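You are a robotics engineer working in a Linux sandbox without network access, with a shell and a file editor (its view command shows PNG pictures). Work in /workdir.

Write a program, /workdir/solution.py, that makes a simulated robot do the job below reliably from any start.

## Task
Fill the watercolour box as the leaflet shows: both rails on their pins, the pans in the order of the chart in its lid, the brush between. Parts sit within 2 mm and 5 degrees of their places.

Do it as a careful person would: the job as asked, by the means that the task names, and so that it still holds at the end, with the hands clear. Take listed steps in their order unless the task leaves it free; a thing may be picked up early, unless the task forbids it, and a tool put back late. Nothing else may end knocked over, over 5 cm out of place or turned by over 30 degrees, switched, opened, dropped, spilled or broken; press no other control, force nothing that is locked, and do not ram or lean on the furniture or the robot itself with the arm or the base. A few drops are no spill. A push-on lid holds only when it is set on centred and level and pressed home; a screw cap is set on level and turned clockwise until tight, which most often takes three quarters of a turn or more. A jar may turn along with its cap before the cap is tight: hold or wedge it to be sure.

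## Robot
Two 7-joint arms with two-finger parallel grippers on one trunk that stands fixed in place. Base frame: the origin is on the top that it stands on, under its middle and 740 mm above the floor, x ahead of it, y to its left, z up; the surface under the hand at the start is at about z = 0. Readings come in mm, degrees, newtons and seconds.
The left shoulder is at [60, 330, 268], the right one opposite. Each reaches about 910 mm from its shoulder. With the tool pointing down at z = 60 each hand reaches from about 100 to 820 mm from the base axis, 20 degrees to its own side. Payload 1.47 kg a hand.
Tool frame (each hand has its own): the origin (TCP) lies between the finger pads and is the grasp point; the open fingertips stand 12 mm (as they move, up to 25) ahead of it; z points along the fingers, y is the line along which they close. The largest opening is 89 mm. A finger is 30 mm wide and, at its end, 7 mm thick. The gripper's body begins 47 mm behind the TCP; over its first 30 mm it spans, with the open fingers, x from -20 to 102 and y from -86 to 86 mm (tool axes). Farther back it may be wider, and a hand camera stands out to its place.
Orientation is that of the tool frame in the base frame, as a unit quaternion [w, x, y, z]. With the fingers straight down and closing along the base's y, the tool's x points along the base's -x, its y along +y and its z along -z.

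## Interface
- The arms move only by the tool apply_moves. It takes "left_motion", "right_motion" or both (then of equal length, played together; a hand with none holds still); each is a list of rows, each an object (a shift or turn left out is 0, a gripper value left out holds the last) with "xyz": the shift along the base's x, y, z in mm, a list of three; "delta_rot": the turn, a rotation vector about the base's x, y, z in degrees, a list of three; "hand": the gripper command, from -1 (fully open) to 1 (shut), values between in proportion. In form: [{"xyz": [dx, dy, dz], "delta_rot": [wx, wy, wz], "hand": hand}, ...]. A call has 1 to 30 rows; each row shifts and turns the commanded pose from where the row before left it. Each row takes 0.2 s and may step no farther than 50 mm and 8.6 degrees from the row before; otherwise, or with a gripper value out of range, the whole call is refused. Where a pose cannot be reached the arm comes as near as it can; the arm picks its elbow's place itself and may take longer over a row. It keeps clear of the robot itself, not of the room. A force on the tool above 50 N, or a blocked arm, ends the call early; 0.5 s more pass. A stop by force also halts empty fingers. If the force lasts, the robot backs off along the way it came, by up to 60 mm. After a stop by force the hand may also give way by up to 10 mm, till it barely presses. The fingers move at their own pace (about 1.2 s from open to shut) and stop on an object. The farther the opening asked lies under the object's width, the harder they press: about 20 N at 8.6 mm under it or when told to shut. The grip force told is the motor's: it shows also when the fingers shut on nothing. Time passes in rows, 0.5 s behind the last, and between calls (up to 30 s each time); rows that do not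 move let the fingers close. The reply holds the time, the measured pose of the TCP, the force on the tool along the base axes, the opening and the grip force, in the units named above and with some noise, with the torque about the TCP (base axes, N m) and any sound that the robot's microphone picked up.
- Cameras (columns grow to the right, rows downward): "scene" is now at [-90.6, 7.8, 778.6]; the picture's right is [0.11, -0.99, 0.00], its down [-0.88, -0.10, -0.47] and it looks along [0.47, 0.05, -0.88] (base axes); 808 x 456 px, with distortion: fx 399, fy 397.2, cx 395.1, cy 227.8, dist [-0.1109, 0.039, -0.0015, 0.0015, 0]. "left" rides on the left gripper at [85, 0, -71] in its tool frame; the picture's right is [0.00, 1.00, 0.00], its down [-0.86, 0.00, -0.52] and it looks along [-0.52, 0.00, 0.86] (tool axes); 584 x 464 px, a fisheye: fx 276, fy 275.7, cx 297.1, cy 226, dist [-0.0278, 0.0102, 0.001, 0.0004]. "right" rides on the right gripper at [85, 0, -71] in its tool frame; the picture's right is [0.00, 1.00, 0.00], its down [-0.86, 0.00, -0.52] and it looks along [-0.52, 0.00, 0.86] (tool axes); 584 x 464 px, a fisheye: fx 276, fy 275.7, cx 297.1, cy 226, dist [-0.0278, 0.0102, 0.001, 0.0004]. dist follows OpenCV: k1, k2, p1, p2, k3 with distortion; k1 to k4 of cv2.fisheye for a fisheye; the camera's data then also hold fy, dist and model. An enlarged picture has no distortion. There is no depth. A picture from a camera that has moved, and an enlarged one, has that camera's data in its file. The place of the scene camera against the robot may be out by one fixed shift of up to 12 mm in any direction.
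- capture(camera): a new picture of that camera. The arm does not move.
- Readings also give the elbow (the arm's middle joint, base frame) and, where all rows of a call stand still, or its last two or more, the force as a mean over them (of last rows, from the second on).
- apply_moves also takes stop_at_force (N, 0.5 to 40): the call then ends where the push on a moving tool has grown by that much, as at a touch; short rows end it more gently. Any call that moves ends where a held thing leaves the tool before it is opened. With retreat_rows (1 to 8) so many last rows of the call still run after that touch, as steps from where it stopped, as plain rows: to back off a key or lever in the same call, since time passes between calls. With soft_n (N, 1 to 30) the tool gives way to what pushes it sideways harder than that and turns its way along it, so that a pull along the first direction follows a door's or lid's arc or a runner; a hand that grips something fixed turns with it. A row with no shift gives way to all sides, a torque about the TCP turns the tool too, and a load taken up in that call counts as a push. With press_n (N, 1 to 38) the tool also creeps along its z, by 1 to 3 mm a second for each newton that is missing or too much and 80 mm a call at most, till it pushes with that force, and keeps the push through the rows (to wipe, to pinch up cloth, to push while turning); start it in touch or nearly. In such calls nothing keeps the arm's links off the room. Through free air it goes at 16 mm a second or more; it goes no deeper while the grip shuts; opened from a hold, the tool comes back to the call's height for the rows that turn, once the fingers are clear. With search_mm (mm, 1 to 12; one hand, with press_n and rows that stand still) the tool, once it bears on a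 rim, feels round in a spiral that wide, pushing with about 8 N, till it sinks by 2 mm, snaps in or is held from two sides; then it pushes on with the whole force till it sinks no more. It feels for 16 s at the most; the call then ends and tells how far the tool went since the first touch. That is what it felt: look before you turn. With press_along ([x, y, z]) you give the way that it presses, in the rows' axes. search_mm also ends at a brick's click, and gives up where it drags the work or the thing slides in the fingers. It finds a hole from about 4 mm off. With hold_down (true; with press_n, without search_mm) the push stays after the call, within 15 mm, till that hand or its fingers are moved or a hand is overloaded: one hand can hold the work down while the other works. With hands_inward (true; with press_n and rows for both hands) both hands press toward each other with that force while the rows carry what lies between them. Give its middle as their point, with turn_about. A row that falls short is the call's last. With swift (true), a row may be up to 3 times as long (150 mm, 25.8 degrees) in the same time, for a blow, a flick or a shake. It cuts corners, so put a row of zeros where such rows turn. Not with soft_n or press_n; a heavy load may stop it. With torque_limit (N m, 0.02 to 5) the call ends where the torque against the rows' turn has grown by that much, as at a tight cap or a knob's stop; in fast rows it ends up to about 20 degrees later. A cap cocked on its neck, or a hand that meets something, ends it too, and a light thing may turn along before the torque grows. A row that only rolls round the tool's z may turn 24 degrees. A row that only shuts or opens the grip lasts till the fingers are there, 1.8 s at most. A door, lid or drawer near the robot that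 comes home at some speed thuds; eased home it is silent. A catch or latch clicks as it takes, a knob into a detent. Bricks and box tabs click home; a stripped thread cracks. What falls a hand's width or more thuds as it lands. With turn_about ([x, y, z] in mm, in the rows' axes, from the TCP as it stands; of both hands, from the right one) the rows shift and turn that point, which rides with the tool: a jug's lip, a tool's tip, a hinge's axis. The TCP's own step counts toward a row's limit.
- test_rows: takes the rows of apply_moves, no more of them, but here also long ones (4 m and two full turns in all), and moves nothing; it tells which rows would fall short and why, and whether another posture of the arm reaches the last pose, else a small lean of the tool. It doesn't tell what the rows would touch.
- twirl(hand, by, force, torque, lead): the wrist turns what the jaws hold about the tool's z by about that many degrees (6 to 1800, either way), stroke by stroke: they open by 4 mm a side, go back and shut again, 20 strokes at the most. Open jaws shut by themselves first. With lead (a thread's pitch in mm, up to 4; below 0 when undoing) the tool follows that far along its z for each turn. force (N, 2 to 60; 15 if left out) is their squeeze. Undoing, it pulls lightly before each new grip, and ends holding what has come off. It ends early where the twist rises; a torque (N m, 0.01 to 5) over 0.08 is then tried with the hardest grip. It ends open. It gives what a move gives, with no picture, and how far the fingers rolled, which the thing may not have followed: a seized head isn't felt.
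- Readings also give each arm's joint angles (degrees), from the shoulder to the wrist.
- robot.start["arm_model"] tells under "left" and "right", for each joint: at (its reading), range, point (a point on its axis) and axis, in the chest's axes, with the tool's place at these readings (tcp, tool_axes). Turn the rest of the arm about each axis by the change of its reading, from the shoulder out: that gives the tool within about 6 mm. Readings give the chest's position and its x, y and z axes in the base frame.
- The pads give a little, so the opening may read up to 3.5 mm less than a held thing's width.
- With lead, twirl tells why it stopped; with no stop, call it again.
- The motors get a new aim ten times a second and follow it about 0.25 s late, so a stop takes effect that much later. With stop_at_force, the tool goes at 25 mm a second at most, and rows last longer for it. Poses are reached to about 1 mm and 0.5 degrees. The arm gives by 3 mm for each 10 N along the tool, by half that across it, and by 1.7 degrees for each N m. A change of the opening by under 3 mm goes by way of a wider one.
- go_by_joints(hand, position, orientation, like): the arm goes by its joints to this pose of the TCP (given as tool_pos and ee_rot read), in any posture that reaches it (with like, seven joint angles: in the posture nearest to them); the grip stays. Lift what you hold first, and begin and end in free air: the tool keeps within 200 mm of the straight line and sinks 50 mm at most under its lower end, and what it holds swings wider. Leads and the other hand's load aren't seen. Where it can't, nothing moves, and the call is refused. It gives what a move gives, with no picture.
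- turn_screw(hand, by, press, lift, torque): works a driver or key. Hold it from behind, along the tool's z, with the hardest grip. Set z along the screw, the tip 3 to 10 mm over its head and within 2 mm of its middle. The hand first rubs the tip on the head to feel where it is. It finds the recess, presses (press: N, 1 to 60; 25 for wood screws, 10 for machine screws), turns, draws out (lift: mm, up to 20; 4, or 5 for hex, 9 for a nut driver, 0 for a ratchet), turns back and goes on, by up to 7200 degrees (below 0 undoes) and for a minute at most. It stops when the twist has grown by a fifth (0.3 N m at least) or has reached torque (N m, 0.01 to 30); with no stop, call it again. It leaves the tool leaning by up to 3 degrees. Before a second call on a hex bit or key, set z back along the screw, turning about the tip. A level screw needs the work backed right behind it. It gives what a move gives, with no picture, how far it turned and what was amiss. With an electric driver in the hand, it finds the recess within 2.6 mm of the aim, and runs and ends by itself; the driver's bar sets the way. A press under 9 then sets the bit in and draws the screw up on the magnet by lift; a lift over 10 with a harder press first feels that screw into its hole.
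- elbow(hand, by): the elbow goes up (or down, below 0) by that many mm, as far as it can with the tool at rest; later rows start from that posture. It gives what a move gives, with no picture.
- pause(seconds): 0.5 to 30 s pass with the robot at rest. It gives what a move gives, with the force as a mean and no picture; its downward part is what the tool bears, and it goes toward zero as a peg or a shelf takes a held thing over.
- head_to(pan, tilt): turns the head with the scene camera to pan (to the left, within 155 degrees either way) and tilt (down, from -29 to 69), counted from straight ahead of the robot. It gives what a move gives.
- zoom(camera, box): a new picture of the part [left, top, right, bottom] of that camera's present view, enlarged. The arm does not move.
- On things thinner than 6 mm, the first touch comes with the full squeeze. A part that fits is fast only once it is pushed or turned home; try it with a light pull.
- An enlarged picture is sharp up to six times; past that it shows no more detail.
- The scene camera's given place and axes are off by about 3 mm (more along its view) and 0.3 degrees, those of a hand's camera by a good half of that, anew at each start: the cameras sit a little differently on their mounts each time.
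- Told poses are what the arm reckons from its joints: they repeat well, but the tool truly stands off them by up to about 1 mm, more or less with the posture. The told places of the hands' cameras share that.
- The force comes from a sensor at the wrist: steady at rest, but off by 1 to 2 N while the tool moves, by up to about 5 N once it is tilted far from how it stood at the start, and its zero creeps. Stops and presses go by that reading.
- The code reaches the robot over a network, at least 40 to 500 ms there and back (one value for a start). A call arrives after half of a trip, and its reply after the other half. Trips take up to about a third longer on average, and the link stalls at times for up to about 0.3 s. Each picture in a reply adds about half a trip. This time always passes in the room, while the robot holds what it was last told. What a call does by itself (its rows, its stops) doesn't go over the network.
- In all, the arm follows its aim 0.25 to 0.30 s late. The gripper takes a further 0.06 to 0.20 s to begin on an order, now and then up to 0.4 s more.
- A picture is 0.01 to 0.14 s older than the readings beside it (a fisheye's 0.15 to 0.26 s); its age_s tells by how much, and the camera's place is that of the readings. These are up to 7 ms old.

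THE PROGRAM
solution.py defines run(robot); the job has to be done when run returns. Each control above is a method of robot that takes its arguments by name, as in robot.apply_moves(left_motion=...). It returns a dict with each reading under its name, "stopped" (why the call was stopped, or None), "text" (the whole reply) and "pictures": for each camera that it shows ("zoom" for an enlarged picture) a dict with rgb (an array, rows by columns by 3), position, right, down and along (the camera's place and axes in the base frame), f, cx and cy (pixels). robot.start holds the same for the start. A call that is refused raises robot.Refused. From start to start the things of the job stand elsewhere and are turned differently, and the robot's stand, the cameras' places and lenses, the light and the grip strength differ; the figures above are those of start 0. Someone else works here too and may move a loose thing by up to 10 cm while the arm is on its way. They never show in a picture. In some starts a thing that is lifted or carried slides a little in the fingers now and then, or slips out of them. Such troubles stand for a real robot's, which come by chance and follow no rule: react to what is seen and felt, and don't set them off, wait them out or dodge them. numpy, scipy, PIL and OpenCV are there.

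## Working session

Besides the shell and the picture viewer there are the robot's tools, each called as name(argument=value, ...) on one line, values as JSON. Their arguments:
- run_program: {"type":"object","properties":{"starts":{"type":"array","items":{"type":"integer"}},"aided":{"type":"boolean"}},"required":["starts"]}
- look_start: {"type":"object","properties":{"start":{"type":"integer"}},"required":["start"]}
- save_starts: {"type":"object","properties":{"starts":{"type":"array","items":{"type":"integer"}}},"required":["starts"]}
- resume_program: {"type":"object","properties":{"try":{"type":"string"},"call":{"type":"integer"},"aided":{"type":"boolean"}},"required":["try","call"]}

Start 0 reads:
time_s: 0.0
left_tool_pos: [473.2, 436.0, 250.8]
left_ee_rot: [-0.001, 0.001, 1.0, 0.0]
left_ft_force: [0.0, 0.0, 0.0]
left_moment: [0.0, 0.0, 0.0]
left_opening: 88.8
left_grip_force: 0.2
left_joint angles: [-85.0, -21.9, 62.8, 122.0, 20.7, 69.8, 148.5]
left_elbow: [98.9, 239.2, 549.1]
right_tool_pos: [454.8, -86.6, 266.3]
right_ee_rot: [0.0, 0.0, 1.0, 0.0]
right_ft_force: [0.0, 0.0, 0.0]
right_moment: [0.0, 0.0, 0.0]
right_opening: 88.8
right_grip_force: 0.1
right_joint angles: [26.0, -2.4, 5.6, 113.3, 0.3, 69.0, -148.5]
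right_elbow: [93.0, -308.0, 563.2]
chest position: [-0.1, -0.0, 268.2]
chest axes: [[1.0, -0.0004, 0.0], [0.0004, 1.0, 0.0], [0.0, 0.0, 1.0]]
head pan, tilt: [6.4, 62.1]
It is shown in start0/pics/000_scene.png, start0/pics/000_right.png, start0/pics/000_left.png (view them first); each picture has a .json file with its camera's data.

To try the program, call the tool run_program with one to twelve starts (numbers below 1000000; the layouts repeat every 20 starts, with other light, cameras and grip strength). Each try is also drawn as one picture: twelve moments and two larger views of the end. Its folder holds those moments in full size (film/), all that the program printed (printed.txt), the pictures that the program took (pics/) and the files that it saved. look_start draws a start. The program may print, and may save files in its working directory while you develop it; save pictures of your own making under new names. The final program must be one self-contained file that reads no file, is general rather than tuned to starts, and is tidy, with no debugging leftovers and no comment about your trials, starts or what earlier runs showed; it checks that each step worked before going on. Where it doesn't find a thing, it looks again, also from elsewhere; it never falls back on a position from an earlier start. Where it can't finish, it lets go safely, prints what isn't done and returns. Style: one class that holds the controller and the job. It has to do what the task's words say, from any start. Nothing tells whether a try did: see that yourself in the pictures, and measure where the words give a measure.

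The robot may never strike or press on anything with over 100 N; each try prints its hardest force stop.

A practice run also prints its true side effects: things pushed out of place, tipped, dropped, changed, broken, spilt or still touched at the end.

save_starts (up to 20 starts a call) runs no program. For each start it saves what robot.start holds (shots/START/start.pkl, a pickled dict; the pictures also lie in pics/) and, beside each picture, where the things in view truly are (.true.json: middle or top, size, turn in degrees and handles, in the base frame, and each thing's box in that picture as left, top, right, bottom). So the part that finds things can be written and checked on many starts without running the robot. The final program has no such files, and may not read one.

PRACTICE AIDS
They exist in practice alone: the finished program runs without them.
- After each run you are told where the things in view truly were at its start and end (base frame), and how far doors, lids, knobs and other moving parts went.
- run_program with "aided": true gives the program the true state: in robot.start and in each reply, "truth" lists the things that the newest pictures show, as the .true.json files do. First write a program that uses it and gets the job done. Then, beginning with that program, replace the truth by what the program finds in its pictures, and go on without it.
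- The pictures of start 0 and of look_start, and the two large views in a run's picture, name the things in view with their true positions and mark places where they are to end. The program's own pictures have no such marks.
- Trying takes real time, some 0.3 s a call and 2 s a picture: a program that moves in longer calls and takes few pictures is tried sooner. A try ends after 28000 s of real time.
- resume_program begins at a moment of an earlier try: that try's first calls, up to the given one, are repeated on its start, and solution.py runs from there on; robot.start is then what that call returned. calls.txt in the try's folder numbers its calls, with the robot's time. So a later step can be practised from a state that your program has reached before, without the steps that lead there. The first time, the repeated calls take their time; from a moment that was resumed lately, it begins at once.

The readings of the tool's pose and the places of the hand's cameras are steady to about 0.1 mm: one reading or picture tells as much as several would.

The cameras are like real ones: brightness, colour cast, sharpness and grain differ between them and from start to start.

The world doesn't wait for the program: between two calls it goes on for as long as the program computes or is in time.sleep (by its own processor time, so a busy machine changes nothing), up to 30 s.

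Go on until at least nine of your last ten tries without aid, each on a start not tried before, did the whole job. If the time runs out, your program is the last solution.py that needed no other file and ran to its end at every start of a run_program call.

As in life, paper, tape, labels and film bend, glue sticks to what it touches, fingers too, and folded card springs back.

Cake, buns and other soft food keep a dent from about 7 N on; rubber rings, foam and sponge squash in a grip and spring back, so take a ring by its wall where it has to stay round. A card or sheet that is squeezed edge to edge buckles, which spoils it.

```bash
cd /workdir; ls -laR . | head -50; cat start0/pics/*.json; nproc; free -g; python3 -V
```

```text
.:
total 16
drwxr-xr-x  4 agent agent 4096 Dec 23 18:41 .
drwxr-xr-x 22 root  root  4096 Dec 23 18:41 ..
drwxr-xr-x  2 agent agent 4096 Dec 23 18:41 pics
drwxr-xr-x  3 agent agent 4096 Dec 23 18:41 start0

./pics:
total 8
drwxr-xr-x 2 agent agent 4096 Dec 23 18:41 .
drwxr-xr-x 4 agent agent 4096 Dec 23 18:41 ..

./start0:
total 12
drwxr-xr-x 3 agent agent 4096 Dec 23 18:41 .
drwxr-xr-x 4 agent agent 4096 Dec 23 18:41 ..
drwxr-xr-x 2 agent agent 4096 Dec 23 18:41 pics

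./start0/pics:
total 1352
drwxr-xr-x 2 agent agent   4096 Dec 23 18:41 .
drwxr-xr-x 3 agent agent   4096 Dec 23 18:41 ..
-rw-r--r-- 1 agent agent    260 Jan  1  1970 000_left.json
-rw-r--r-- 1 agent agent 384593 Jan  1  1970 000_left.png
-rw-r--r-- 1 agent agent    268 Jan  1  1970 000_right.json
-rw-r--r-- 1 agent agent 426717 Jan  1  1970 000_right.png
-rw-r--r-- 1 agent agent    271 Jan  1  1970 000_scene.json
-rw-r--r-- 1 agent agent 546980 Jan  1  1970 000_scene.png
{"position": [388.2, 436.4, 321.5], "right": [0.0018, 1.0, 0.001], "down": [0.8566, -0.002, 0.516], "along": [0.516, -0.0, -0.8566], "f": 276.0, "cx": 297.1, "cy": 226.0, "fy": 275.7, "dist": [-0.0278, 0.0102, 0.001, 0.0004], "model": "fisheye", "age_s": 0.19}{"position": [369.7, -87.2, 337.2], "right": [-0.0005, 1.0, 0.0011], "down": [0.8556, -0.0002, 0.5176], "along": [0.5176, 0.0011, -0.8556], "f": 276.0, "cx": 297.1, "cy": 226.0, "fy": 275.7, "dist": [-0.0278, 0.0102, 0.001, 0.0004], "model": "fisheye", "age_s": 0.235}{"position": [-90.6, 7.8, 778.6], "right": [0.1105, -0.9939, 0.0], "down": [-0.8783, -0.0977, -0.4681], "along": [0.4652, 0.0517, -0.8837], "f": 399.0, "cx": 395.1, "cy": 227.8, "fy": 397.2, "dist": [-0.1109, 0.039, -0.0015, 0.0015, 0], "model": "radial", "age_s": 0.016}2
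               total        used        free      shared  buff/cache   available
Mem:               3           0           3           0           0           3
Swap:              0           0           0
Python 3.13.15
```

View /workdir/start0/pics/000_scene.png

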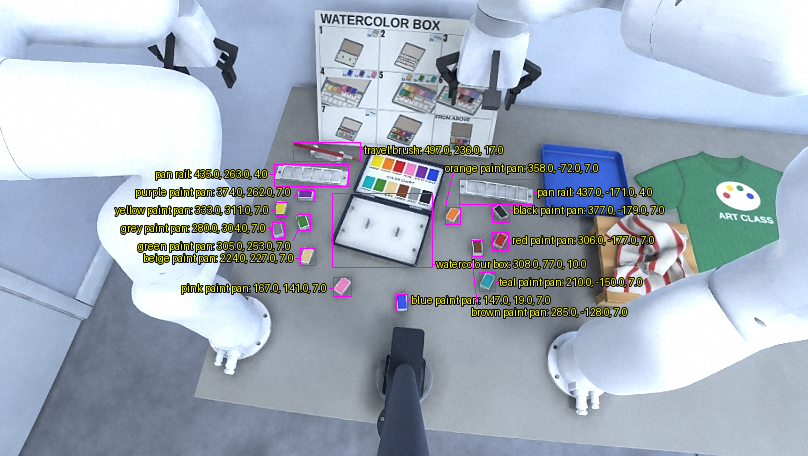

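View /workdir/start0/pics/000_right.png

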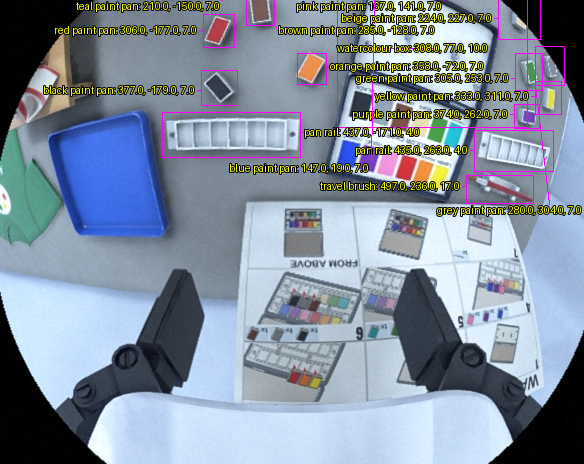

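View /workdir/start0/pics/000_left.png

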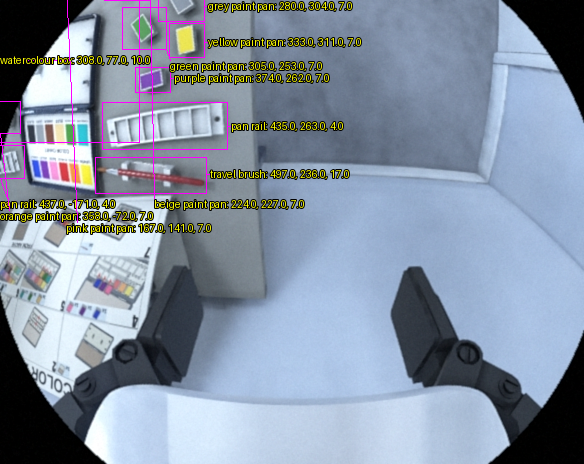

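save_starts(starts=[0,1,2,3,4,5,6,7,8,9,10,11,12,13,14,15,16,17,18,19])

```text
shots/0: start.pkl, pics/000_scene.true.json, pics/000_right.true.json, pics/000_left.true.json
shots/1: start.pkl, pics/000_scene.true.json, pics/000_right.true.json, pics/000_left.true.json
shots/2: start.pkl, pics/000_scene.true.json, pics/000_right.true.json, pics/000_left.true.json
shots/3: start.pkl, pics/000_scene.true.json, pics/000_right.true.json, pics/000_left.true.json
shots/4: start.pkl, pics/000_scene.true.json, pics/000_right.true.json, pics/000_left.true.json
shots/5: start.pkl, pics/000_scene.true.json, pics/000_right.true.json, pics/000_left.true.json
shots/6: start.pkl, pics/000_scene.true.json, pics/000_right.true.json, pics/000_left.true.json
shots/7: start.pkl, pics/000_scene.true.json, pics/000_right.true.json, pics/000_left.true.json
shots/8: start.pkl, pics/000_scene.true.json, pics/000_right.true.json, pics/000_left.true.json
shots/9: start.pkl, pics/000_scene.true.json, pics/000_right.true.json, pics/000_left.true.json
shots/10: start.pkl, pics/000_scene.true.json, pics/000_right.true.json, pics/000_left.true.json
shots/11: start.pkl, pics/000_scene.true.json, pics/000_right.true.json, pics/000_left.true.json
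shots/12: start.pkl, pics/000_scene.true.json, pics/000_right.true.json, pics/000_left.true.json
shots/13: start.pkl, pics/000_scene.true.json, pics/000_right.true.json, pics/000_left.true.json
shots/14: start.pkl, pics/000_scene.true.json, pics/000_right.true.json, pics/000_left.true.json
shots/15: start.pkl, pics/000_scene.true.json, pics/000_right.true.json, pics/000_left.true.json
shots/16: start.pkl, pics/000_scene.true.json, pics/000_right.true.json, pics/000_left.true.json
shots/17: start.pkl, pics/000_scene.true.json, pics/000_right.true.json, pics/000_left.true.json
shots/18: start.pkl, pics/000_scene.true.json, pics/000_right.true.json, pics/000_left.true.json
shots/19: start.pkl, pics/000_scene.true.json, pics/000_right.true.json, pics/000_left.true.json
```

look_start(start=1)

```text
time_s: 0.0
left_tool_pos: [461.4, 444.8, 264.6]
left_ee_rot: [0.0, 0.0, 1.0, 0.0]
left_ft_force: [0.0, 0.0, 0.0]
left_moment: [0.0, 0.0, 0.0]
left_opening: 88.7
left_grip_force: 0.0
left_joint angles: [-66.0, -16.5, 45.1, 122.6, 12.4, 69.6, 153.6]
left_elbow: [75.1, 271.0, 559.1]
right_tool_pos: [512.1, -36.1, 240.3]
right_ee_rot: [0.0, 0.0, 1.0, 0.0]
right_ft_force: [0.0, 0.0, 0.0]
right_moment: [0.0, 0.0, 0.0]
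right_opening: 88.7
right_grip_force: 0.1
right_joint angles: [11.5, 14.0, 24.2, 98.7, -6.1, 68.6, -142.7]
right_elbow: [171.0, -285.8, 541.0]
chest position: [-0.0, -0.0, 268.0]
chest axes: [[1.0, -0.0004, 0.0], [0.0004, 1.0, 0.0], [0.0, 0.0, 1.0]]
head pan, tilt: [-2.1, 64.6]
pictures: runs/002_start1/pics/000_scene.png, runs/002_start1/pics/000_right.png, runs/002_start1/pics/000_left.png
```

```bash
cd /workdir; ls shots/0 shots/0/pics; python3 -c "
import json
d=json.load(open('shots/0/pics/000_scene.true.json'))
for t in (d if isinstance(d,list) else d.items()): print(t)
import pickle
s=pickle.load(open('shots/0/start.pkl','rb'))
for k,v in s.items():
    if k=='pictures':
        for c,p in v.items(): print(c,{a:(b if a!='rgb' else b.shape) for a,b in p.items()})
    else: print(k,repr(v))
"; pip list 2>/dev/null
```

```text
shots/0:
pics
start.pkl

shots/0/pics:
000_left.json
000_left.png
000_left.true.json
000_right.json
000_right.png
000_right.true.json
000_scene.json
000_scene.png
000_scene.true.json
('time_s', 0.0)
('things', [{'name': 'watercolour box', 'centre': [308.0, 77.0, 10.0], 'size': [190.0, 134.0, 20.0], 'yaw': -101.0, 'tilt': 0, 'foot_top_z': [0.0, 20.0], 'box': [332, 193, 432, 267]}, {'name': 'pan rail', 'centre': [435.0, 263.0, 4.0], 'size': [172.0, 39.0, 8.0], 'yaw': -90.0, 'tilt': 0, 'foot_top_z': [0.0, 8.0], 'box': [274, 164, 348, 186]}, {'name': 'pan rail', 'centre': [437.0, -171.0, 4.0], 'size': [172.0, 39.0, 8.0], 'yaw': -93.0, 'tilt': 0, 'foot_top_z': [0.0, 8.0], 'box': [459, 179, 533, 204]}, {'name': 'yellow paint pan', 'centre': [333.0, 311.0, 7.0], 'size': [20.0, 32.0, 13.0], 'yaw': -85.0, 'tilt': 0, 'foot_top_z': [0.0, 13.0], 'box': [275, 202, 287, 216]}, {'name': 'orange paint pan', 'centre': [358.0, -72.0, 7.0], 'size': [20.0, 32.0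, 13.0], 'yaw': -117.0, 'tilt': 0, 'foot_top_z': [0.0, 13.0], 'box': [445, 207, 460, 224]}, {'name': 'red paint pan', 'centre': [306.0, -177.0, 7.0], 'size': [20.0, 32.0, 13.0], 'yaw': -115.0, 'tilt': 0, 'foot_top_z': [0.0, 13.0], 'box': [492, 232, 508, 250]}, {'name': 'pink paint pan', 'centre': [167.0, 141.0, 7.0], 'size': [20.0, 32.0, 13.0], 'yaw': -117.0, 'tilt': 0, 'foot_top_z': [0.0, 13.0], 'box': [333, 277, 351, 296]}, {'name': 'purple paint pan', 'centre': [374.0, 262.0, 7.0], 'size': [20.0, 32.0, 13.0], 'yaw': -176.0, 'tilt': 0, 'foot_top_z': [0.0, 13.0], 'box': [297, 190, 314, 201]}, {'name': 'blue paint pan', 'centre': [147.0, 19.0, 7.0], 'size': [20.0, 32.0, 13.0], 'yaw': -78.0, 'tilt': 0, 'foot_top_z': [0.0, 13.0], 'box': [396, 294, 407, 311]}, {'name': 'teal paint pan', 'centre': [210.0, -150.0, 7.0], 'size': [20.0, 32.0, 13.0], 'yaw': -114.0, 'tilt': 0, 'foot_top_z': [0.0, 13.0], 'box': [479, 272, 495, 291]}, {'name': 'green paint pan', 'centre': [305.0, 253.0, 7.0], 'size': [20.0, 32.0, 13.0], 'yaw': -62.0, 'tilt': 0, 'foot_top_z': [0.0, 13.0], 'box': [297, 214, 310, 230]}, {'name': 'beige paint pan', 'centre': [224.0, 227.0, 7.0], 'size': [20.0, 32.0, 13.0], 'yaw': -97.0, 'tilt': 0, 'foot_top_z': [0.0, 13.0], 'box': [300, 248, 315, 265]}, {'name': 'brown paint pan', 'centre': [285.0, -128.0, 7.0], 'size': [20.0, 32.0, 13.0], 'yaw': -84.0, 'tilt': 0, 'foot_top_z': [0.0, 13.0], 'box': [471, 240, 483, 256]}, {'name': 'grey paint pan', 'centre': [280.0, 304.0, 7.0], 'size': [20.0, 32.0, 13.0], 'yaw': -64.0, 'tilt': 0, 'foot_top_z': [0.0, 13.0], 'box': [272, 222, 284, 238]}, {'name': 'black paint pan', 'centre': [377.0, -179.0, 7.0], 'size': [20.0, 32.0, 13.0], 'yaw': -53.0, 'tilt': 0, 'foot_top_z': [0.0, 13.0], 'box': [492, 204, 509, 222]}, {'name': 'travel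 brush', 'centre': [497.0, 236.0, 17.0], 'size': [172.0, 9.0, 9.0], 'yaw': -101.0, 'tilt': 0, 'foot_top_z': [12.0, 21.0], 'box': [293, 142, 360, 161]}])
stopped None
text 'time_s: 0.0\nleft_tool_pos: [473.2, 436.0, 250.8]\nleft_ee_rot: [-0.001, 0.001, 1.0, 0.0]\nleft_ft_force: [0.0, 0.0, 0.0]\nleft_moment: [0.0, 0.0, 0.0]\nleft_opening: 88.8\nleft_grip_force: 0.2\nleft_joint angles: [-85.0, -21.9, 62.8, 122.0, 20.7, 69.8, 148.5]\nleft_elbow: [98.9, 239.2, 549.1]\nright_tool_pos: [454.8, -86.6, 266.3]\nright_ee_rot: [0.0, 0.0, 1.0, 0.0]\nright_ft_force: [0.0, 0.0, 0.0]\nright_moment: [0.0, 0.0, 0.0]\nright_opening: 88.8\nright_grip_force: 0.1\nright_joint angles: [26.0, -2.4, 5.6, 113.3, 0.3, 69.0, -148.5]\nright_elbow: [93.0, -308.0, 563.2]\nchest position: [-0.1, -0.0, 268.2]\nchest axes: [[1.0, -0.0004, 0.0], [0.0004, 1.0, 0.0], [0.0, 0.0, 1.0]]\nhead pan, tilt: [6.4, 62.1]'
time_s 0.0
left_tool_pos [473.2, 436.0, 250.8]
left_ee_rot [-0.001, 0.001, 1.0, 0.0]
left_ft_force [0.0, 0.0, 0.0]
left_moment [0.0, 0.0, 0.0]
left_opening 88.8
left_grip_force 0.2
left_joint angles [-85.0, -21.9, 62.8, 122.0, 20.7, 69.8, 148.5]
left_elbow [98.9, 239.2, 549.1]
right_tool_pos [454.8, -86.6, 266.3]
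right_ee_rot [0.0, 0.0, 1.0, 0.0]
right_ft_force [0.0, 0.0, 0.0]
right_moment [0.0, 0.0, 0.0]
right_opening 88.8
right_grip_force 0.1
right_joint angles [26.0, -2.4, 5.6, 113.3, 0.3, 69.0, -148.5]
right_elbow [93.0, -308.0, 563.2]
chest position [-0.1, -0.0, 268.2]
chest axes [[1.0, -0.0004, 0.0], [0.0004, 1.0, 0.0], [0.0, 0.0, 1.0]]
head pan, tilt [6.4, 62.1]
scene {'position': array([-90.6,   7.8, 778.6]), 'right': array([ 0.1105, -0.9939,  0.    ]), 'down': array([-0.8783, -0.0977, -0.4681]), 'along': array([ 0.4652,  0.0517, -0.8837]), 'f': 399.0, 'cx': 395.1, 'cy': 227.8, 'fy': 397.2, 'dist': array([-0.1109,  0.039 , -0.0015,  0.0015,  0.    ]), 'model': 'radial', 'age_s': 0.016, 'rgb': (456, 808, 3)}
right {'position': array([369.7, -87.2, 337.2]), 'right': array([-5.0e-04,  1.0e+00,  1.1e-03]), 'down': array([ 8.556e-01, -2.000e-04,  5.176e-01]), 'along': array([ 0.5176,  0.0011, -0.8556]), 'f': 276.0, 'cx': 297.1, 'cy': 226.0, 'fy': 275.7, 'dist': array([-0.0278,  0.0102,  0.001 ,  0.0004]), 'model': 'fisheye', 'age_s': 0.235, 'rgb': (464, 584, 3)}
left {'position': array([388.2, 436.4, 321.5]), 'right': array([0.0018, 1.    , 0.001 ]), 'down': array([ 0.8566, -0.002 ,  0.516 ]), 'along': array([ 0.516 , -0.    , -0.8566]), 'f': 276.0, 'cx': 297.1, 'cy': 226.0, 'fy': 275.7, 'dist': array([-0.0278,  0.0102,  0.001 ,  0.0004]), 'model': 'fisheye', 'age_s': 0.19, 'rgb': (464, 584, 3)}
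arm_model {'left': {'at': [-84.97, -21.93, 62.79, 122.03, 20.68, 69.75, 148.46], 'range': [[-175.0, 175.0], [-116.0, 118.0], [-175.0, 175.0], [-3.0, 181.0], [-175.0, 175.0], [-95.0, 178.0], [-175.0, 175.0]], 'point': [[60.0, 330.0, 0.0], [60.0, 330.0, 0.0], [50.4, 221.0, 271.8], [98.9, 239.1, 280.8], [408.6, 396.4, 229.9], [408.6, 396.4, 229.9], [473.3, 436.1, 132.8]], 'axis': [[0.0, 0.0, -1.0], [-0.9961, 0.0877, 0.0], [0.0328, 0.3721, -0.9276], [-0.3832, 0.8619, 0.3322], [-0.8, -0.4894, 0.3471], [-0.5215, 0.8532, 0.001], [0.0015, -0.0003, 1.0]], 'slides': [False, False, False, False, False, False, False], 'tcp': [473.1, 436.1, -17.0], 'tool_axes': [[-1.0, 0.0018, 0.0015], [0.0018, 1.0, 0.0003], [-0.0015, 0.0003, -1.0]]}, 'right': {'at': [26.01, -2.44, 5.56, 113.34, 0.26, 69.04, -148.54], 'range': [[-175.0, 175.0], [-116.0, 118.0], [-175.0, 175.0], [-3.0, 181.0], [-175.0, 175.0], [-95.0, 178.0], [-175.0, 175.0]], 'point': [[60.0, -330.0, 0.0], [60.0, -330.0, 0.0], [48.8, -335.5, 292.8], [93.5, -308.0, 295.0], [389.8, -126.2, 245.2], [389.8, -126.2, 245.2], [454.6, -86.5, 148.2]], 'axis': [[0.0, 0.0, 1.0], [-0.4386, 0.8987, 0.0], [-0.0382, -0.0187, 0.9991], [-0.5235, 0.852, -0.0041], [0.7967, 0.4878, -0.3569], [-0.5221, 0.8529, 0.0001], [0.0007, 0.0006, -1.0]], 'slides': [False, False, False, False, False, False, False], 'tcp': [454.7, -86.4, -1.6], 'tool_axes': [[-1.0, -0.0003, -0.0007], [-0.0003, 1.0, 0.0006], [0.0007, 0.0006, -1.0]]}}
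```

View /workdir/runs/002_start1/pics/000_scene.png

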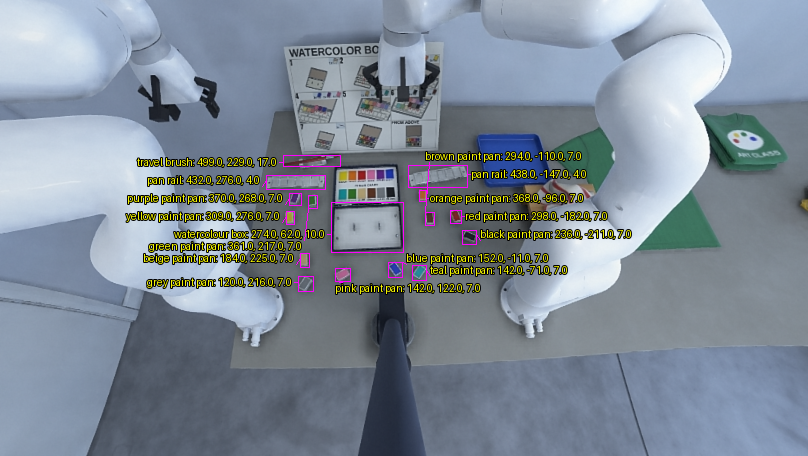

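```bash
cd /workdir; cat > tab.py <<'E'
import json,pickle,numpy as np,cv2
ims=[]
for s in range(20):
    d=json.load(open(f'shots/{s}/pics/000_scene.true.json'))
    st=pickle.load(open(f'shots/{s}/start.pkl','rb'))
    print(s,st['left_tool_pos'],st['right_tool_pos'],st['head pan, tilt'],st['pictures']['scene']['position'],st['pictures']['scene']['f'], st['chest position'])
    print('   ','; '.join(f"{t['name'].replace(' paint pan','')} {t['centre'][0]:.0f},{t['centre'][1]:.0f},{t['centre'][2]:.0f} y{t['yaw']:.0f}" for t in d['things']))
    print('   ',set((t['name'].split()[-1],tuple(t['size'])) for t in d['things']))
    im=st['pictures']['scene']['rgb'][0:360,200:620]
    ims.append(im)
for k in range(2):
    m=np.vstack([np.hstack(ims[k*12+i*4:k*12+i*4+4]) for i in range(3 if k==0 else 2)])
    cv2.imwrite(f'm{k}.png',m[:,:,::-1])
E
python3 tab.py
```

```text
0 [473.2, 436.0, 250.8] [454.8, -86.6, 266.3] [6.4, 62.1] [-90.6   7.8 778.6] 399.0 [-0.1, -0.0, 268.2]
    watercolour box 308,77,10 y-101; pan rail 435,263,4 y-90; pan rail 437,-171,4 y-93; yellow 333,311,7 y-85; orange 358,-72,7 y-117; red 306,-177,7 y-115; pink 167,141,7 y-117; purple 374,262,7 y-176; blue 147,19,7 y-78; teal 210,-150,7 y-114; green 305,253,7 y-62; beige 224,227,7 y-97; brown 285,-128,7 y-84; grey 280,304,7 y-64; black 377,-179,7 y-53; travel brush 497,236,17 y-101
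    {('rail', (172.0, 39.0, 8.0)), ('brush', (172.0, 9.0, 9.0)), ('pan', (20.0, 32.0, 13.0)), ('box', (190.0, 134.0, 20.0))}
1 [461.4, 444.8, 264.6] [512.1, -36.1, 240.3] [-2.1, 64.6] [-93.7  -2.4 775.6] 312.1 [-0.0, -0.0, 268.0]
    watercolour box 274,62,10 y-89; pan rail 432,276,4 y-91; pan rail 438,-147,4 y-80; yellow 309,276,7 y-82; orange 368,-96,7 y-95; red 298,-182,7 y-76; pink 142,122,7 y-152; purple 370,268,7 y-99; blue 152,-11,7 y-57; teal 142,-71,7 y-127; green 361,217,7 y-84; beige 184,225,7 y-82; brown 294,-110,7 y-90; grey 120,216,7 y-121; black 236,-211,7 y-28; travel brush 499,229,17 y-81
    {('rail', (172.0, 39.0, 8.0)), ('brush', (172.0, 9.0, 9.0)), ('pan', (20.0, 32.0, 13.0)), ('box', (190.0, 134.0, 20.0))}
2 [379.0, 322.6, 343.3] [462.5, -7.0, 321.1] [5.0, 63.4] [-92.3   5.9 776.9] 403.9 [0.1, -0.1, 268.0]
    watercolour box 267,33,10 y-87; pan rail 431,265,4 y-88; pan rail 476,-165,4 y-91; yellow 318,285,7 y-77; orange 401,-116,7 y-109; red 180,-178,7 y-94; pink 233,193,7 y-73; purple 371,303,7 y-160; blue 224,-116,7 y-90; teal 121,-73,7 y-75; green 288,160,7 y-83; beige 311,240,7 y-104; brown 304,-127,7 y-101; grey 147,272,7 y-66; black 280,-221,7 y-81; travel brush 490,280,17 y-95
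    {('rail', (172.0, 39.0, 8.0)), ('brush', (172.0, 9.0, 9.0)), ('pan', (20.0, 32.0, 13.0)), ('box', (190.0, 134.0, 20.0))}
3 [514.2, 331.8, 249.4] [390.1, -33.8, 310.8] [-0.1, 63.3] [-9.19e+01 -1.00e-01  7.77e+02] 367.1 [-0.1, -0.1, 268.1]
    watercolour box 276,44,10 y-83; pan rail 435,263,4 y-90; pan rail 454,-144,4 y-108; yellow 321,270,7 y-96; orange 364,-97,7 y-92; red 366,-205,7 y-85; pink 142,146,7 y-57; purple 301,316,7 y158; blue 195,-113,7 y-95; teal 176,-157,7 y22; green 357,202,7 y-121; beige 276,196,7 y-86; brown 279,-129,7 y-83; grey 163,229,7 y-117; black 371,-138,7 y-69; travel brush 499,248,17 y-85
    {('rail', (172.0, 39.0, 8.0)), ('brush', (172.0, 9.0, 9.0)), ('pan', (20.0, 32.0, 13.0)), ('box', (190.0, 134.0, 20.0))}
4 [465.5, 439.4, 297.4] [515.5, -12.1, 263.2] [-4.0, 63.7] [-92.5  -4.7 776.7] 359.9 [0.1, -0.1, 268.0]
    watercolour box 243,40,10 y-68; pan rail 435,263,4 y-90; pan rail 453,-100,4 y-105; yellow 283,284,7 y-99; orange 365,-113,7 y-103; red 276,-153,7 y-77; pink 238,228,7 y-103; purple 316,328,7 y-101; blue 171,-122,7 y-79; teal 204,-180,7 y-27; green 347,265,7 y-104; beige 300,221,7 y-83; brown 245,-110,7 y-105; grey 229,186,7 y-96; black 350,-197,7 y-118; travel brush 489,279,17 y-90
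    {('rail', (172.0, 39.0, 8.0)), ('brush', (172.0, 9.0, 9.0)), ('pan', (20.0, 32.0, 13.0)), ('box', (190.0, 134.0, 20.0))}
5 [373.2, 273.0, 340.7] [383.3, -79.5, 286.7] [4.6, 63.2] [-92.    5.5 777.2] 359.5 [-0.1, -0.0, 268.1]
    watercolour box 247,24,10 y-88; pan rail 439,259,4 y-87; pan rail 444,-174,4 y-88; yellow 281,317,7 y-86; orange 371,-98,7 y-93; red 280,-139,7 y-92; pink 160,177,7 y-125; purple 326,262,7 y-61; blue 142,15,7 y-86; teal 191,-112,7 y-78; green 360,196,7 y-137; beige 254,220,7 y-118; brown 296,-100,7 y-93; grey 99,218,7 y-124; black 378,-139,7 y-79; travel brush 497,244,17 y-83
    {('rail', (172.0, 39.0, 8.0)), ('brush', (172.0, 9.0, 9.0)), ('pan', (20.0, 32.0, 13.0)), ('box', (190.0, 134.0, 20.0))}
6 [504.3, 419.0, 313.9] [389.2, -46.7, 292.3] [-1.2, 63.4] [-92.   -1.4 776.9] 391.2 [-0.1, -0.0, 267.9]
    watercolour box 288,54,10 y-95; pan rail 420,280,4 y-94; pan rail 442,-173,4 y-83; yellow 164,200,7 y140; orange 379,-98,7 y152; red 177,-158,7 y-92; pink 145,90,7 y-34; purple 298,267,7 y-57; blue 209,-82,7 y-31; teal 298,-149,7 y-105; green 355,240,7 y-97; beige 233,222,7 y-88; brown 322,-87,7 y-108; grey 175,275,7 y-130; black 279,-209,7 y-125; travel brush 496,230,17 y-92
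    {('rail', (172.0, 39.0, 8.0)), ('brush', (172.0, 9.0, 9.0)), ('pan', (20.0, 32.0, 13.0)), ('box', (190.0, 134.0, 20.0))}
7 [463.6, 442.8, 246.9] [457.1, -72.8, 240.5] [10.0, 61.8] [-90.8  12.2 779. ] 319.6 [0.0, -0.0, 268.0]
    watercolour box 275,69,10 y-96; pan rail 435,263,4 y-90; pan rail 473,-165,4 y-100; yellow 276,278,7 y-77; orange 388,-135,7 y-100; red 286,-208,7 y-85; pink 202,234,7 y87; purple 339,321,7 y-105; blue 146,9,7 y-69; teal 269,-142,7 y-94; green 365,240,7 y-97; beige 285,230,7 y-128; brown 271,-77,7 y-97; grey 126,268,7 y-55; black 397,-196,7 y124; travel brush 490,288,17 y-89
    {('rail', (172.0, 39.0, 8.0)), ('brush', (172.0, 9.0, 9.0)), ('pan', (20.0, 32.0, 13.0)), ('box', (190.0, 134.0, 20.0))}
8 [379.6, 264.9, 290.1] [500.8, -73.6, 276.9] [14.6, 61.7] [-91.9  17.8 779. ] 320.0 [-0.1, -0.2, 268.0]
    watercolour box 303,69,10 y-93; pan rail 418,261,4 y-92; pan rail 416,-161,4 y-89; yellow 289,261,7 y-108; orange 355,-92,7 y-40; red 279,-206,7 y-70; pink 120,100,7 y-94; purple 353,288,7 y-110; blue 291,-56,7 y-83; teal 174,-103,7 y152; green 354,229,7 y-62; beige 250,219,7 y-100; brown 268,-120,7 y-102; grey 176,175,7 y172; black 344,-147,7 y-97; travel brush 504,296,17 y-91
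    {('rail', (172.0, 39.0, 8.0)), ('brush', (172.0, 9.0, 9.0)), ('pan', (20.0, 32.0, 13.0)), ('box', (190.0, 134.0, 20.0))}
9 [399.0, 366.7, 323.3] [497.3, -95.6, 242.9] [4.8, 63.0] [-91.8   5.8 777.4] 325.8 [-0.0, -0.2, 267.9]
    watercolour box 263,35,10 y-86; pan rail 420,270,4 y-93; pan rail 440,-169,4 y-86; yellow 296,289,7 y-78; orange 370,-98,7 y-158; red 297,-173,7 y-75; pink 229,181,7 y-145; purple 348,310,7 y-93; blue 126,-18,7 y-77; teal 355,-213,7 y59; green 347,255,7 y-91; beige 348,182,7 y-111; brown 282,-97,7 y-103; grey 118,206,7 y-72; black 267,-216,7 y-92; travel brush 497,317,17 y-93
    {('rail', (172.0, 39.0, 8.0)), ('brush', (172.0, 9.0, 9.0)), ('pan', (20.0, 32.0, 13.0)), ('box', (190.0, 134.0, 20.0))}
10 [445.0, 460.9, 239.6] [462.4, 4.4, 322.1] [14.3, 62.6] [-93.1  17.1 777.9] 337.8 [0.1, -0.1, 268.0]
    watercolour box 303,70,10 y-89; pan rail 435,263,4 y-90; pan rail 422,-131,4 y-88; yellow 185,164,7 y-56; orange 347,-95,7 y-100; red 291,-160,7 y-117; pink 174,209,7 y-95; purple 288,275,7 y12; blue 168,-114,7 y-102; teal 227,-121,7 y-77; green 371,245,7 y-67; beige 278,209,7 y105; brown 152,-17,7 y33; grey 162,278,7 y-86; black 364,-210,7 y-11; travel brush 489,298,17 y-90
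    {('rail', (172.0, 39.0, 8.0)), ('brush', (172.0, 9.0, 9.0)), ('pan', (20.0, 32.0, 13.0)), ('box', (190.0, 134.0, 20.0))}
11 [448.2, 289.0, 237.3] [382.0, -86.4, 327.8] [9.0, 62.7] [-91.8  10.8 777.9] 408.6 [-0.2, 0.0, 268.2]
    watercolour box 237,53,10 y-96; pan rail 435,263,4 y-90; pan rail 491,-90,4 y-91; yellow 299,292,7 y-84; orange 414,-99,7 y-72; red 301,-172,7 y-147; pink 172,186,7 y87; purple 349,255,7 y-168; blue 156,-88,7 y152; teal 220,-170,7 y-112; green 374,188,7 y-80; beige 255,200,7 y-115; brown 318,-116,7 y-84; grey 139,253,7 y-80; black 325,-221,7 y-96; travel brush 493,240,17 y-86
    {('rail', (172.0, 39.0, 8.0)), ('brush', (172.0, 9.0, 9.0)), ('pan', (20.0, 32.0, 13.0)), ('box', (190.0, 134.0, 20.0))}
12 [347.9, 304.7, 342.8] [533.5, -13.0, 267.0] [-8.3, 63.9] [-93.4  -9.7 776.4] 338.5 [0.1, -0.0, 268.2]
    watercolour box 290,64,10 y-86; pan rail 435,263,4 y-90; pan rail 430,-153,4 y-95; yellow 230,321,7 y31; orange 347,-91,7 y-78; red 181,-117,7 y-62; pink 129,191,7 y-101; purple 368,277,7 y-61; blue 177,19,7 y-28; teal 172,-41,7 y-49; green 367,218,7 y90; beige 282,244,7 y-127; brown 258,-102,7 y-69; grey 192,208,7 y-126; black 343,-182,7 y-89; travel brush 488,265,17 y-94
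    {('rail', (172.0, 39.0, 8.0)), ('brush', (172.0, 9.0, 9.0)), ('pan', (20.0, 32.0, 13.0)), ('box', (190.0, 134.0, 20.0))}
13 [411.6, 363.5, 271.2] [513.8, -10.0, 310.1] [14.6, 63.3] [-94.   17.2 777.1] 329.5 [0.1, 0.1, 268.0]
    watercolour box 263,83,10 y-90; pan rail 435,264,4 y-90; pan rail 461,-135,4 y-88; yellow 342,323,7 y13; orange 374,-106,7 y-84; red 192,-57,7 y-62; pink 163,227,7 y-87; purple 271,334,7 y-117; blue 129,-71,7 y9; teal 209,-199,7 y174; green 357,259,7 y-105; beige 255,222,7 y102; brown 290,-79,7 y-87; grey 153,153,7 y-126; black 299,-199,7 y-113; travel brush 493,259,17 y-101
    {('rail', (172.0, 39.0, 8.0)), ('brush', (172.0, 9.0, 9.0)), ('pan', (20.0, 32.0, 13.0)), ('box', (190.0, 134.0, 20.0))}
14 [409.1, 374.8, 315.9] [543.3, -32.0, 234.6] [14.3, 62.8] [-93.3  17.1 777.7] 351.4 [-0.2, -0.0, 268.0]
    watercolour box 270,57,10 y-85; pan rail 431,275,4 y-104; pan rail 460,-139,4 y-112; yellow 176,260,7 y-59; orange 351,-123,7 y-84; red 162,-130,7 y-96; pink 155,186,7 y86; purple 287,290,7 y65; blue 233,-110,7 y-123; teal 214,-176,7 y-107; green 239,223,7 y-67; beige 307,244,7 y-90; brown 168,-85,7 y12; grey 118,247,7 y-129; black 321,-218,7 y0; travel brush 502,293,17 y-89
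    {('rail', (172.0, 39.0, 8.0)), ('brush', (172.0, 9.0, 9.0)), ('pan', (20.0, 32.0, 13.0)), ('box', (190.0, 134.0, 20.0))}
15 [463.2, 442.7, 259.6] [461.2, 39.9, 341.1] [-0.3, 62.9] [-9.130e+01 -4.000e-01  7.776e+02] 359.8 [0.0, -0.1, 267.9]
    watercolour box 288,59,10 y-97; pan rail 430,244,4 y-79; pan rail 467,-159,4 y-94; yellow 303,314,7 y-62; orange 383,-90,7 y-81; red 321,-173,7 y-100; pink 159,154,7 y-80; purple 357,289,7 y-87; blue 148,-95,7 y174; teal 207,-93,7 y-61; green 292,250,7 y-93; beige 361,231,7 y-76; brown 174,14,7 y-64; grey 223,287,7 y-79; black 400,-184,7 y-20; travel brush 495,289,17 y-90
    {('rail', (172.0, 39.0, 8.0)), ('brush', (172.0, 9.0, 9.0)), ('pan', (20.0, 32.0, 13.0)), ('box', (190.0, 134.0, 20.0))}
16 [401.1, 352.6, 266.5] [389.9, -33.9, 278.5] [13.3, 61.3] [-91.   16.3 779.5] 334.9 [-0.1, 0.1, 267.9]
    watercolour box 313,60,10 y-92; pan rail 431,262,4 y-91; pan rail 452,-146,4 y-65; yellow 261,315,7 y-92; orange 362,-100,7 y-96; red 293,-184,7 y-102; pink 159,153,7 y-111; purple 313,299,7 y-67; blue 207,28,7 y-123; teal 214,-171,7 y-77; green 374,230,7 y11; beige 293,208,7 y-165; brown 303,-100,7 y-70; grey 181,218,7 y-134; black 360,-197,7 y-97; travel brush 494,227,17 y-100
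    {('rail', (172.0, 39.0, 8.0)), ('brush', (172.0, 9.0, 9.0)), ('pan', (20.0, 32.0, 13.0)), ('box', (190.0, 134.0, 20.0))}
17 [428.0, 403.9, 246.2] [462.0, -25.5, 313.5] [6.2, 60.6] [-88.6   7.8 780.4] 343.9 [0.1, 0.1, 268.1]
    watercolour box 281,52,10 y-93; pan rail 440,262,4 y-92; pan rail 466,-155,4 y-83; yellow 293,314,7 y-88; orange 384,-95,7 y-106; red 309,-204,7 y-86; pink 233,183,7 y-124; purple 378,280,7 y-78; blue 240,-85,7 y-79; teal 318,-143,7 y-88; green 341,187,7 y167; beige 324,241,7 y-61; brown 227,-137,7 y-106; grey 158,212,7 y-80; black 296,-90,7 y155; travel brush 491,289,17 y-88
    {('rail', (172.0, 39.0, 8.0)), ('brush', (172.0, 9.0, 9.0)), ('pan', (20.0, 32.0, 13.0)), ('box', (190.0, 134.0, 20.0))}
18 [401.7, 388.9, 286.4] [462.0, 21.1, 304.3] [8.8, 63.4] [-92.7  10.5 777. ] 391.4 [-0.1, -0.0, 267.9]
    watercolour box 241,83,10 y-90; pan rail 435,264,4 y-90; pan rail 447,-132,4 y-93; yellow 308,302,7 y-75; orange 307,-45,7 y-105; red 301,-203,7 y-69; pink 180,217,7 y-107; purple 368,276,7 y-70; blue 116,-25,7 y-114; teal 211,-83,7 y-63; green 345,226,7 y-87; beige 290,239,7 y172; brown 310,-130,7 y-103; grey 253,333,7 y136; black 374,-123,7 y-55; travel brush 496,281,17 y-86
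    {('rail', (172.0, 39.0, 8.0)), ('brush', (172.0, 9.0, 9.0)), ('pan', (20.0, 32.0, 13.0)), ('box', (190.0, 134.0, 20.0))}
19 [439.4, 440.1, 270.6] [459.3, -52.2, 247.6] [-1.8, 64.7] [-93.8  -2.  775.4] 381.0 [0.1, 0.0, 268.0]
    watercolour box 254,34,10 y-86; pan rail 435,263,4 y-90; pan rail 416,-176,4 y-89; yellow 320,272,7 y-94; orange 351,-101,7 y-94; red 306,-207,7 y-82; pink 137,184,7 y-106; purple 326,326,7 y-141; blue 118,-11,7 y-78; teal 138,-122,7 y-121; green 374,191,7 y-102; beige 235,199,7 y-77; brown 191,-107,7 y-55; grey 213,288,7 y-130; black 297,-140,7 y-66; travel brush 492,287,17 y-90
    {('rail', (172.0, 39.0, 8.0)), ('brush', (172.0, 9.0, 9.0)), ('pan', (20.0, 32.0, 13.0)), ('box', (190.0, 134.0, 20.0))}
```

View /workdir/m0.png

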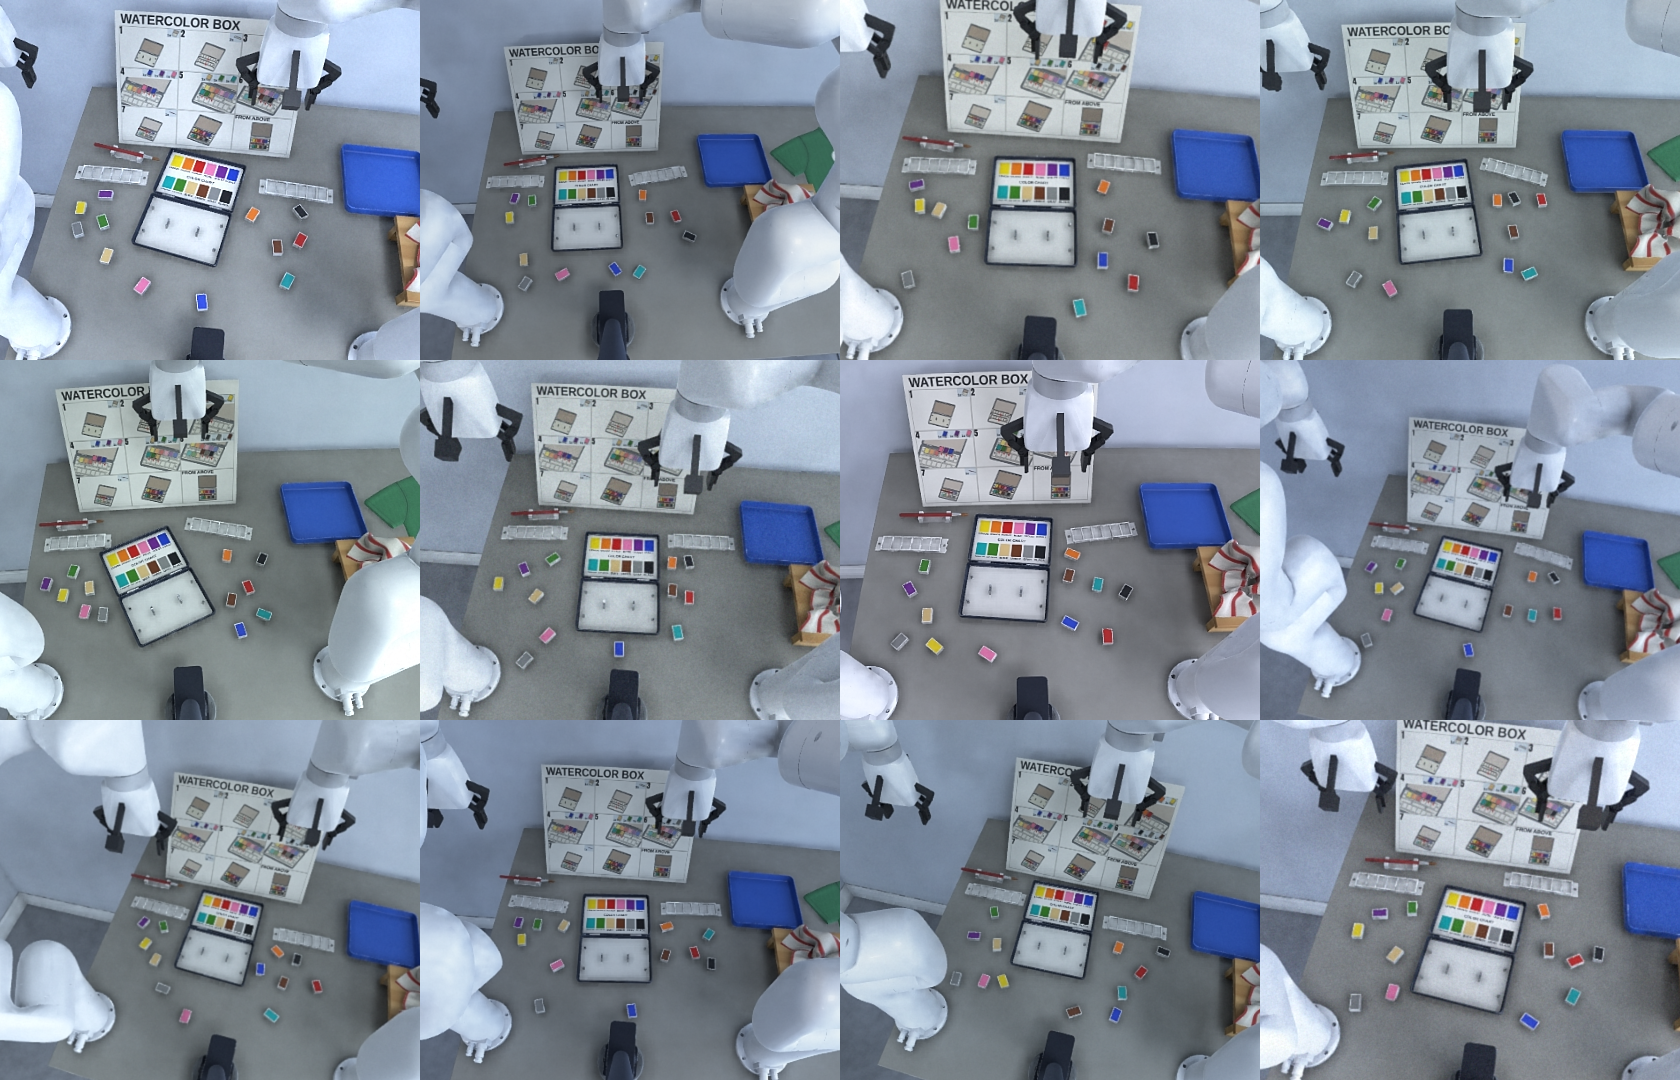

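View /workdir/m1.png

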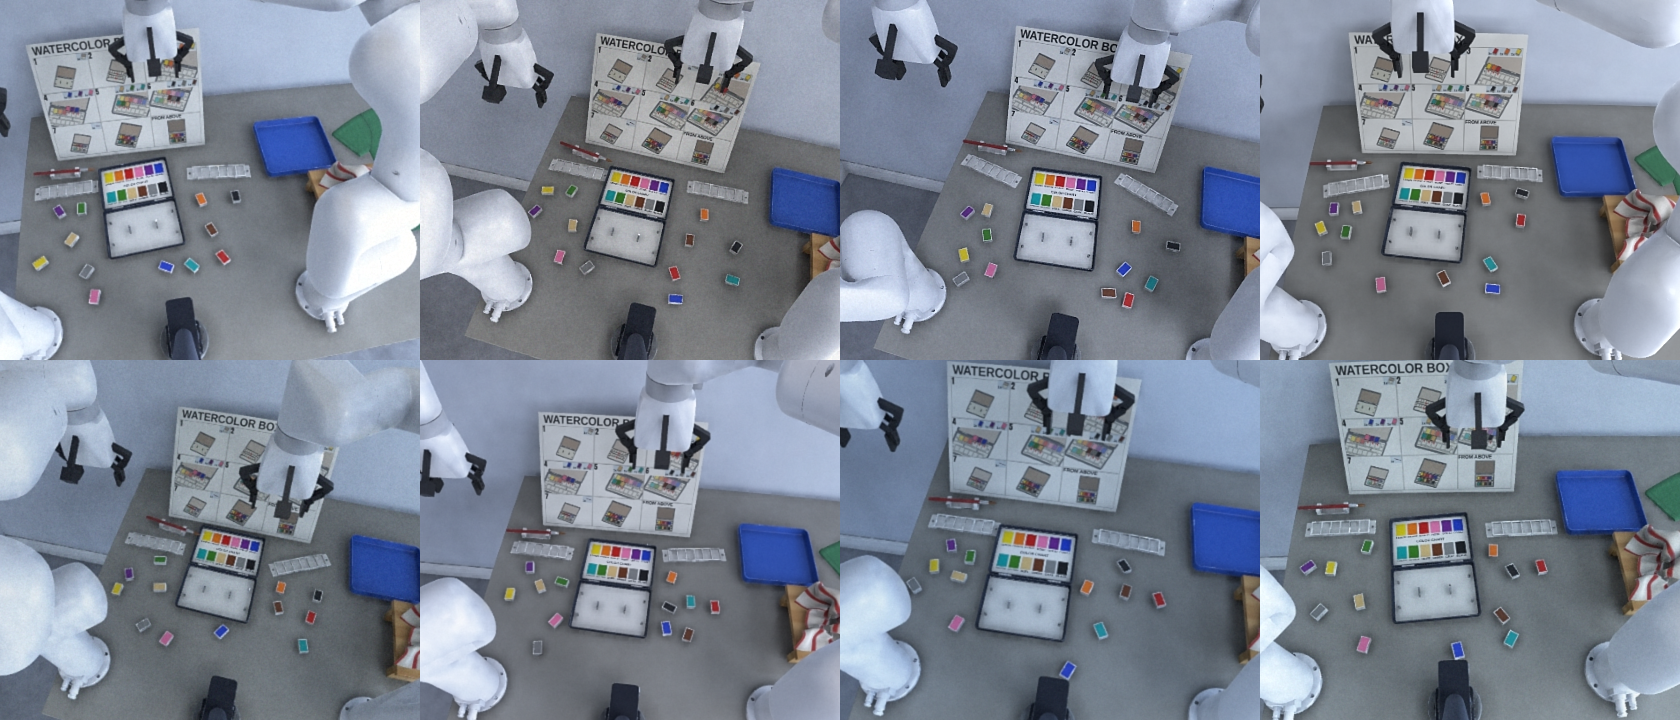

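```bash
cd /workdir; cat > solution.py <<'E'
import numpy as np, pickle
from scipy.spatial.transform import Rotation as Rot
def q2R(q): return Rot.from_quat([q[1],q[2],q[3],q[0]]).as_matrix()
def down(yaw,pitch=0):
    return Rot.from_euler('z',yaw,degrees=True).as_matrix()@Rot.from_euler('y',pitch,degrees=True).as_matrix()@np.diag([-1.,1,-1])
class C:
    def __init__(s,r):
        s.r=r; s.last=r.start
        s.p={h:np.array(r.start[h+'_tool_pos']) for h in('left','right')}
        s.R={h:q2R(r.start[h+'_ee_rot']) for h in('left','right')}
    def go(s,h,p,R=None,**k):
        R=s.R[h] if R is None else R
        d=np.array(p)-s.p[h]; w=Rot.from_matrix(R@s.R[h].T).as_rotvec(degrees=True)
        n=int(max(1,np.ceil(np.linalg.norm(d)/35),np.ceil(np.linalg.norm(w)/8)))
        rows=[dict(xyz=list(d/n),delta_rot=list(w/n),**k) for _ in range(n)]
        o=s.r.apply_moves(**{h+'_motion':rows})
        print(o['text'], o['pictures'].keys())
        s.p[h]=np.array(p,float); s.R[h]=R
        return o
def run(robot):
    c=C(robot)
    print(robot.start['truth'])
    c.go('right',[400,-300,280])
    o=robot.zoom(camera='scene',box=[305,0,505,160]); print(o['text']); print({k:v for k,v in o['pictures']['zoom'].items() if k!='rgb'},o['pictures']['zoom']['rgb'].shape)
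    for b in ([315,20,415,90],[400,20,500,90],[315,60,415,130],[400,60,500,130],[315,90,415,160],[400,90,500,160]):
        robot.zoom(camera='scene',box=b)
    robot.zoom(camera='scene',box=[320,145,460,275])
    c.go('right',[308,77,120],down(-11))
    o=robot.capture(camera='right');print(o['text'])
    o=robot.zoom(camera='right',box=[150,50,450,290]); print({k:v for k,v in o['pictures']['zoom'].items() if k!='rgb'},o['pictures']['zoom']['rgb'].shape)
    c.go('right',[308,77,60],down(-11))
    o=robot.zoom(camera='right',box=[100,50,500,350])
    c.go('right',[308,77,120],down(-11))
    c.go('right',[437,-171,120],down(-3))
    c.go('right',[437,-171,50],down(-3))
    o=robot.zoom(camera='right',box=[60,100,540,350])
    c.go('right',[306,-177,50],down(-3))
    o=robot.zoom(camera='right',box=[200,150,400,300])
    c.go('left',[497,236,100],down(-11))
    c.go('left',[497,236,60],down(-11))
    o=robot.zoom(camera='left',box=[60,100,540,350])
E
```

```text
(no output)
```

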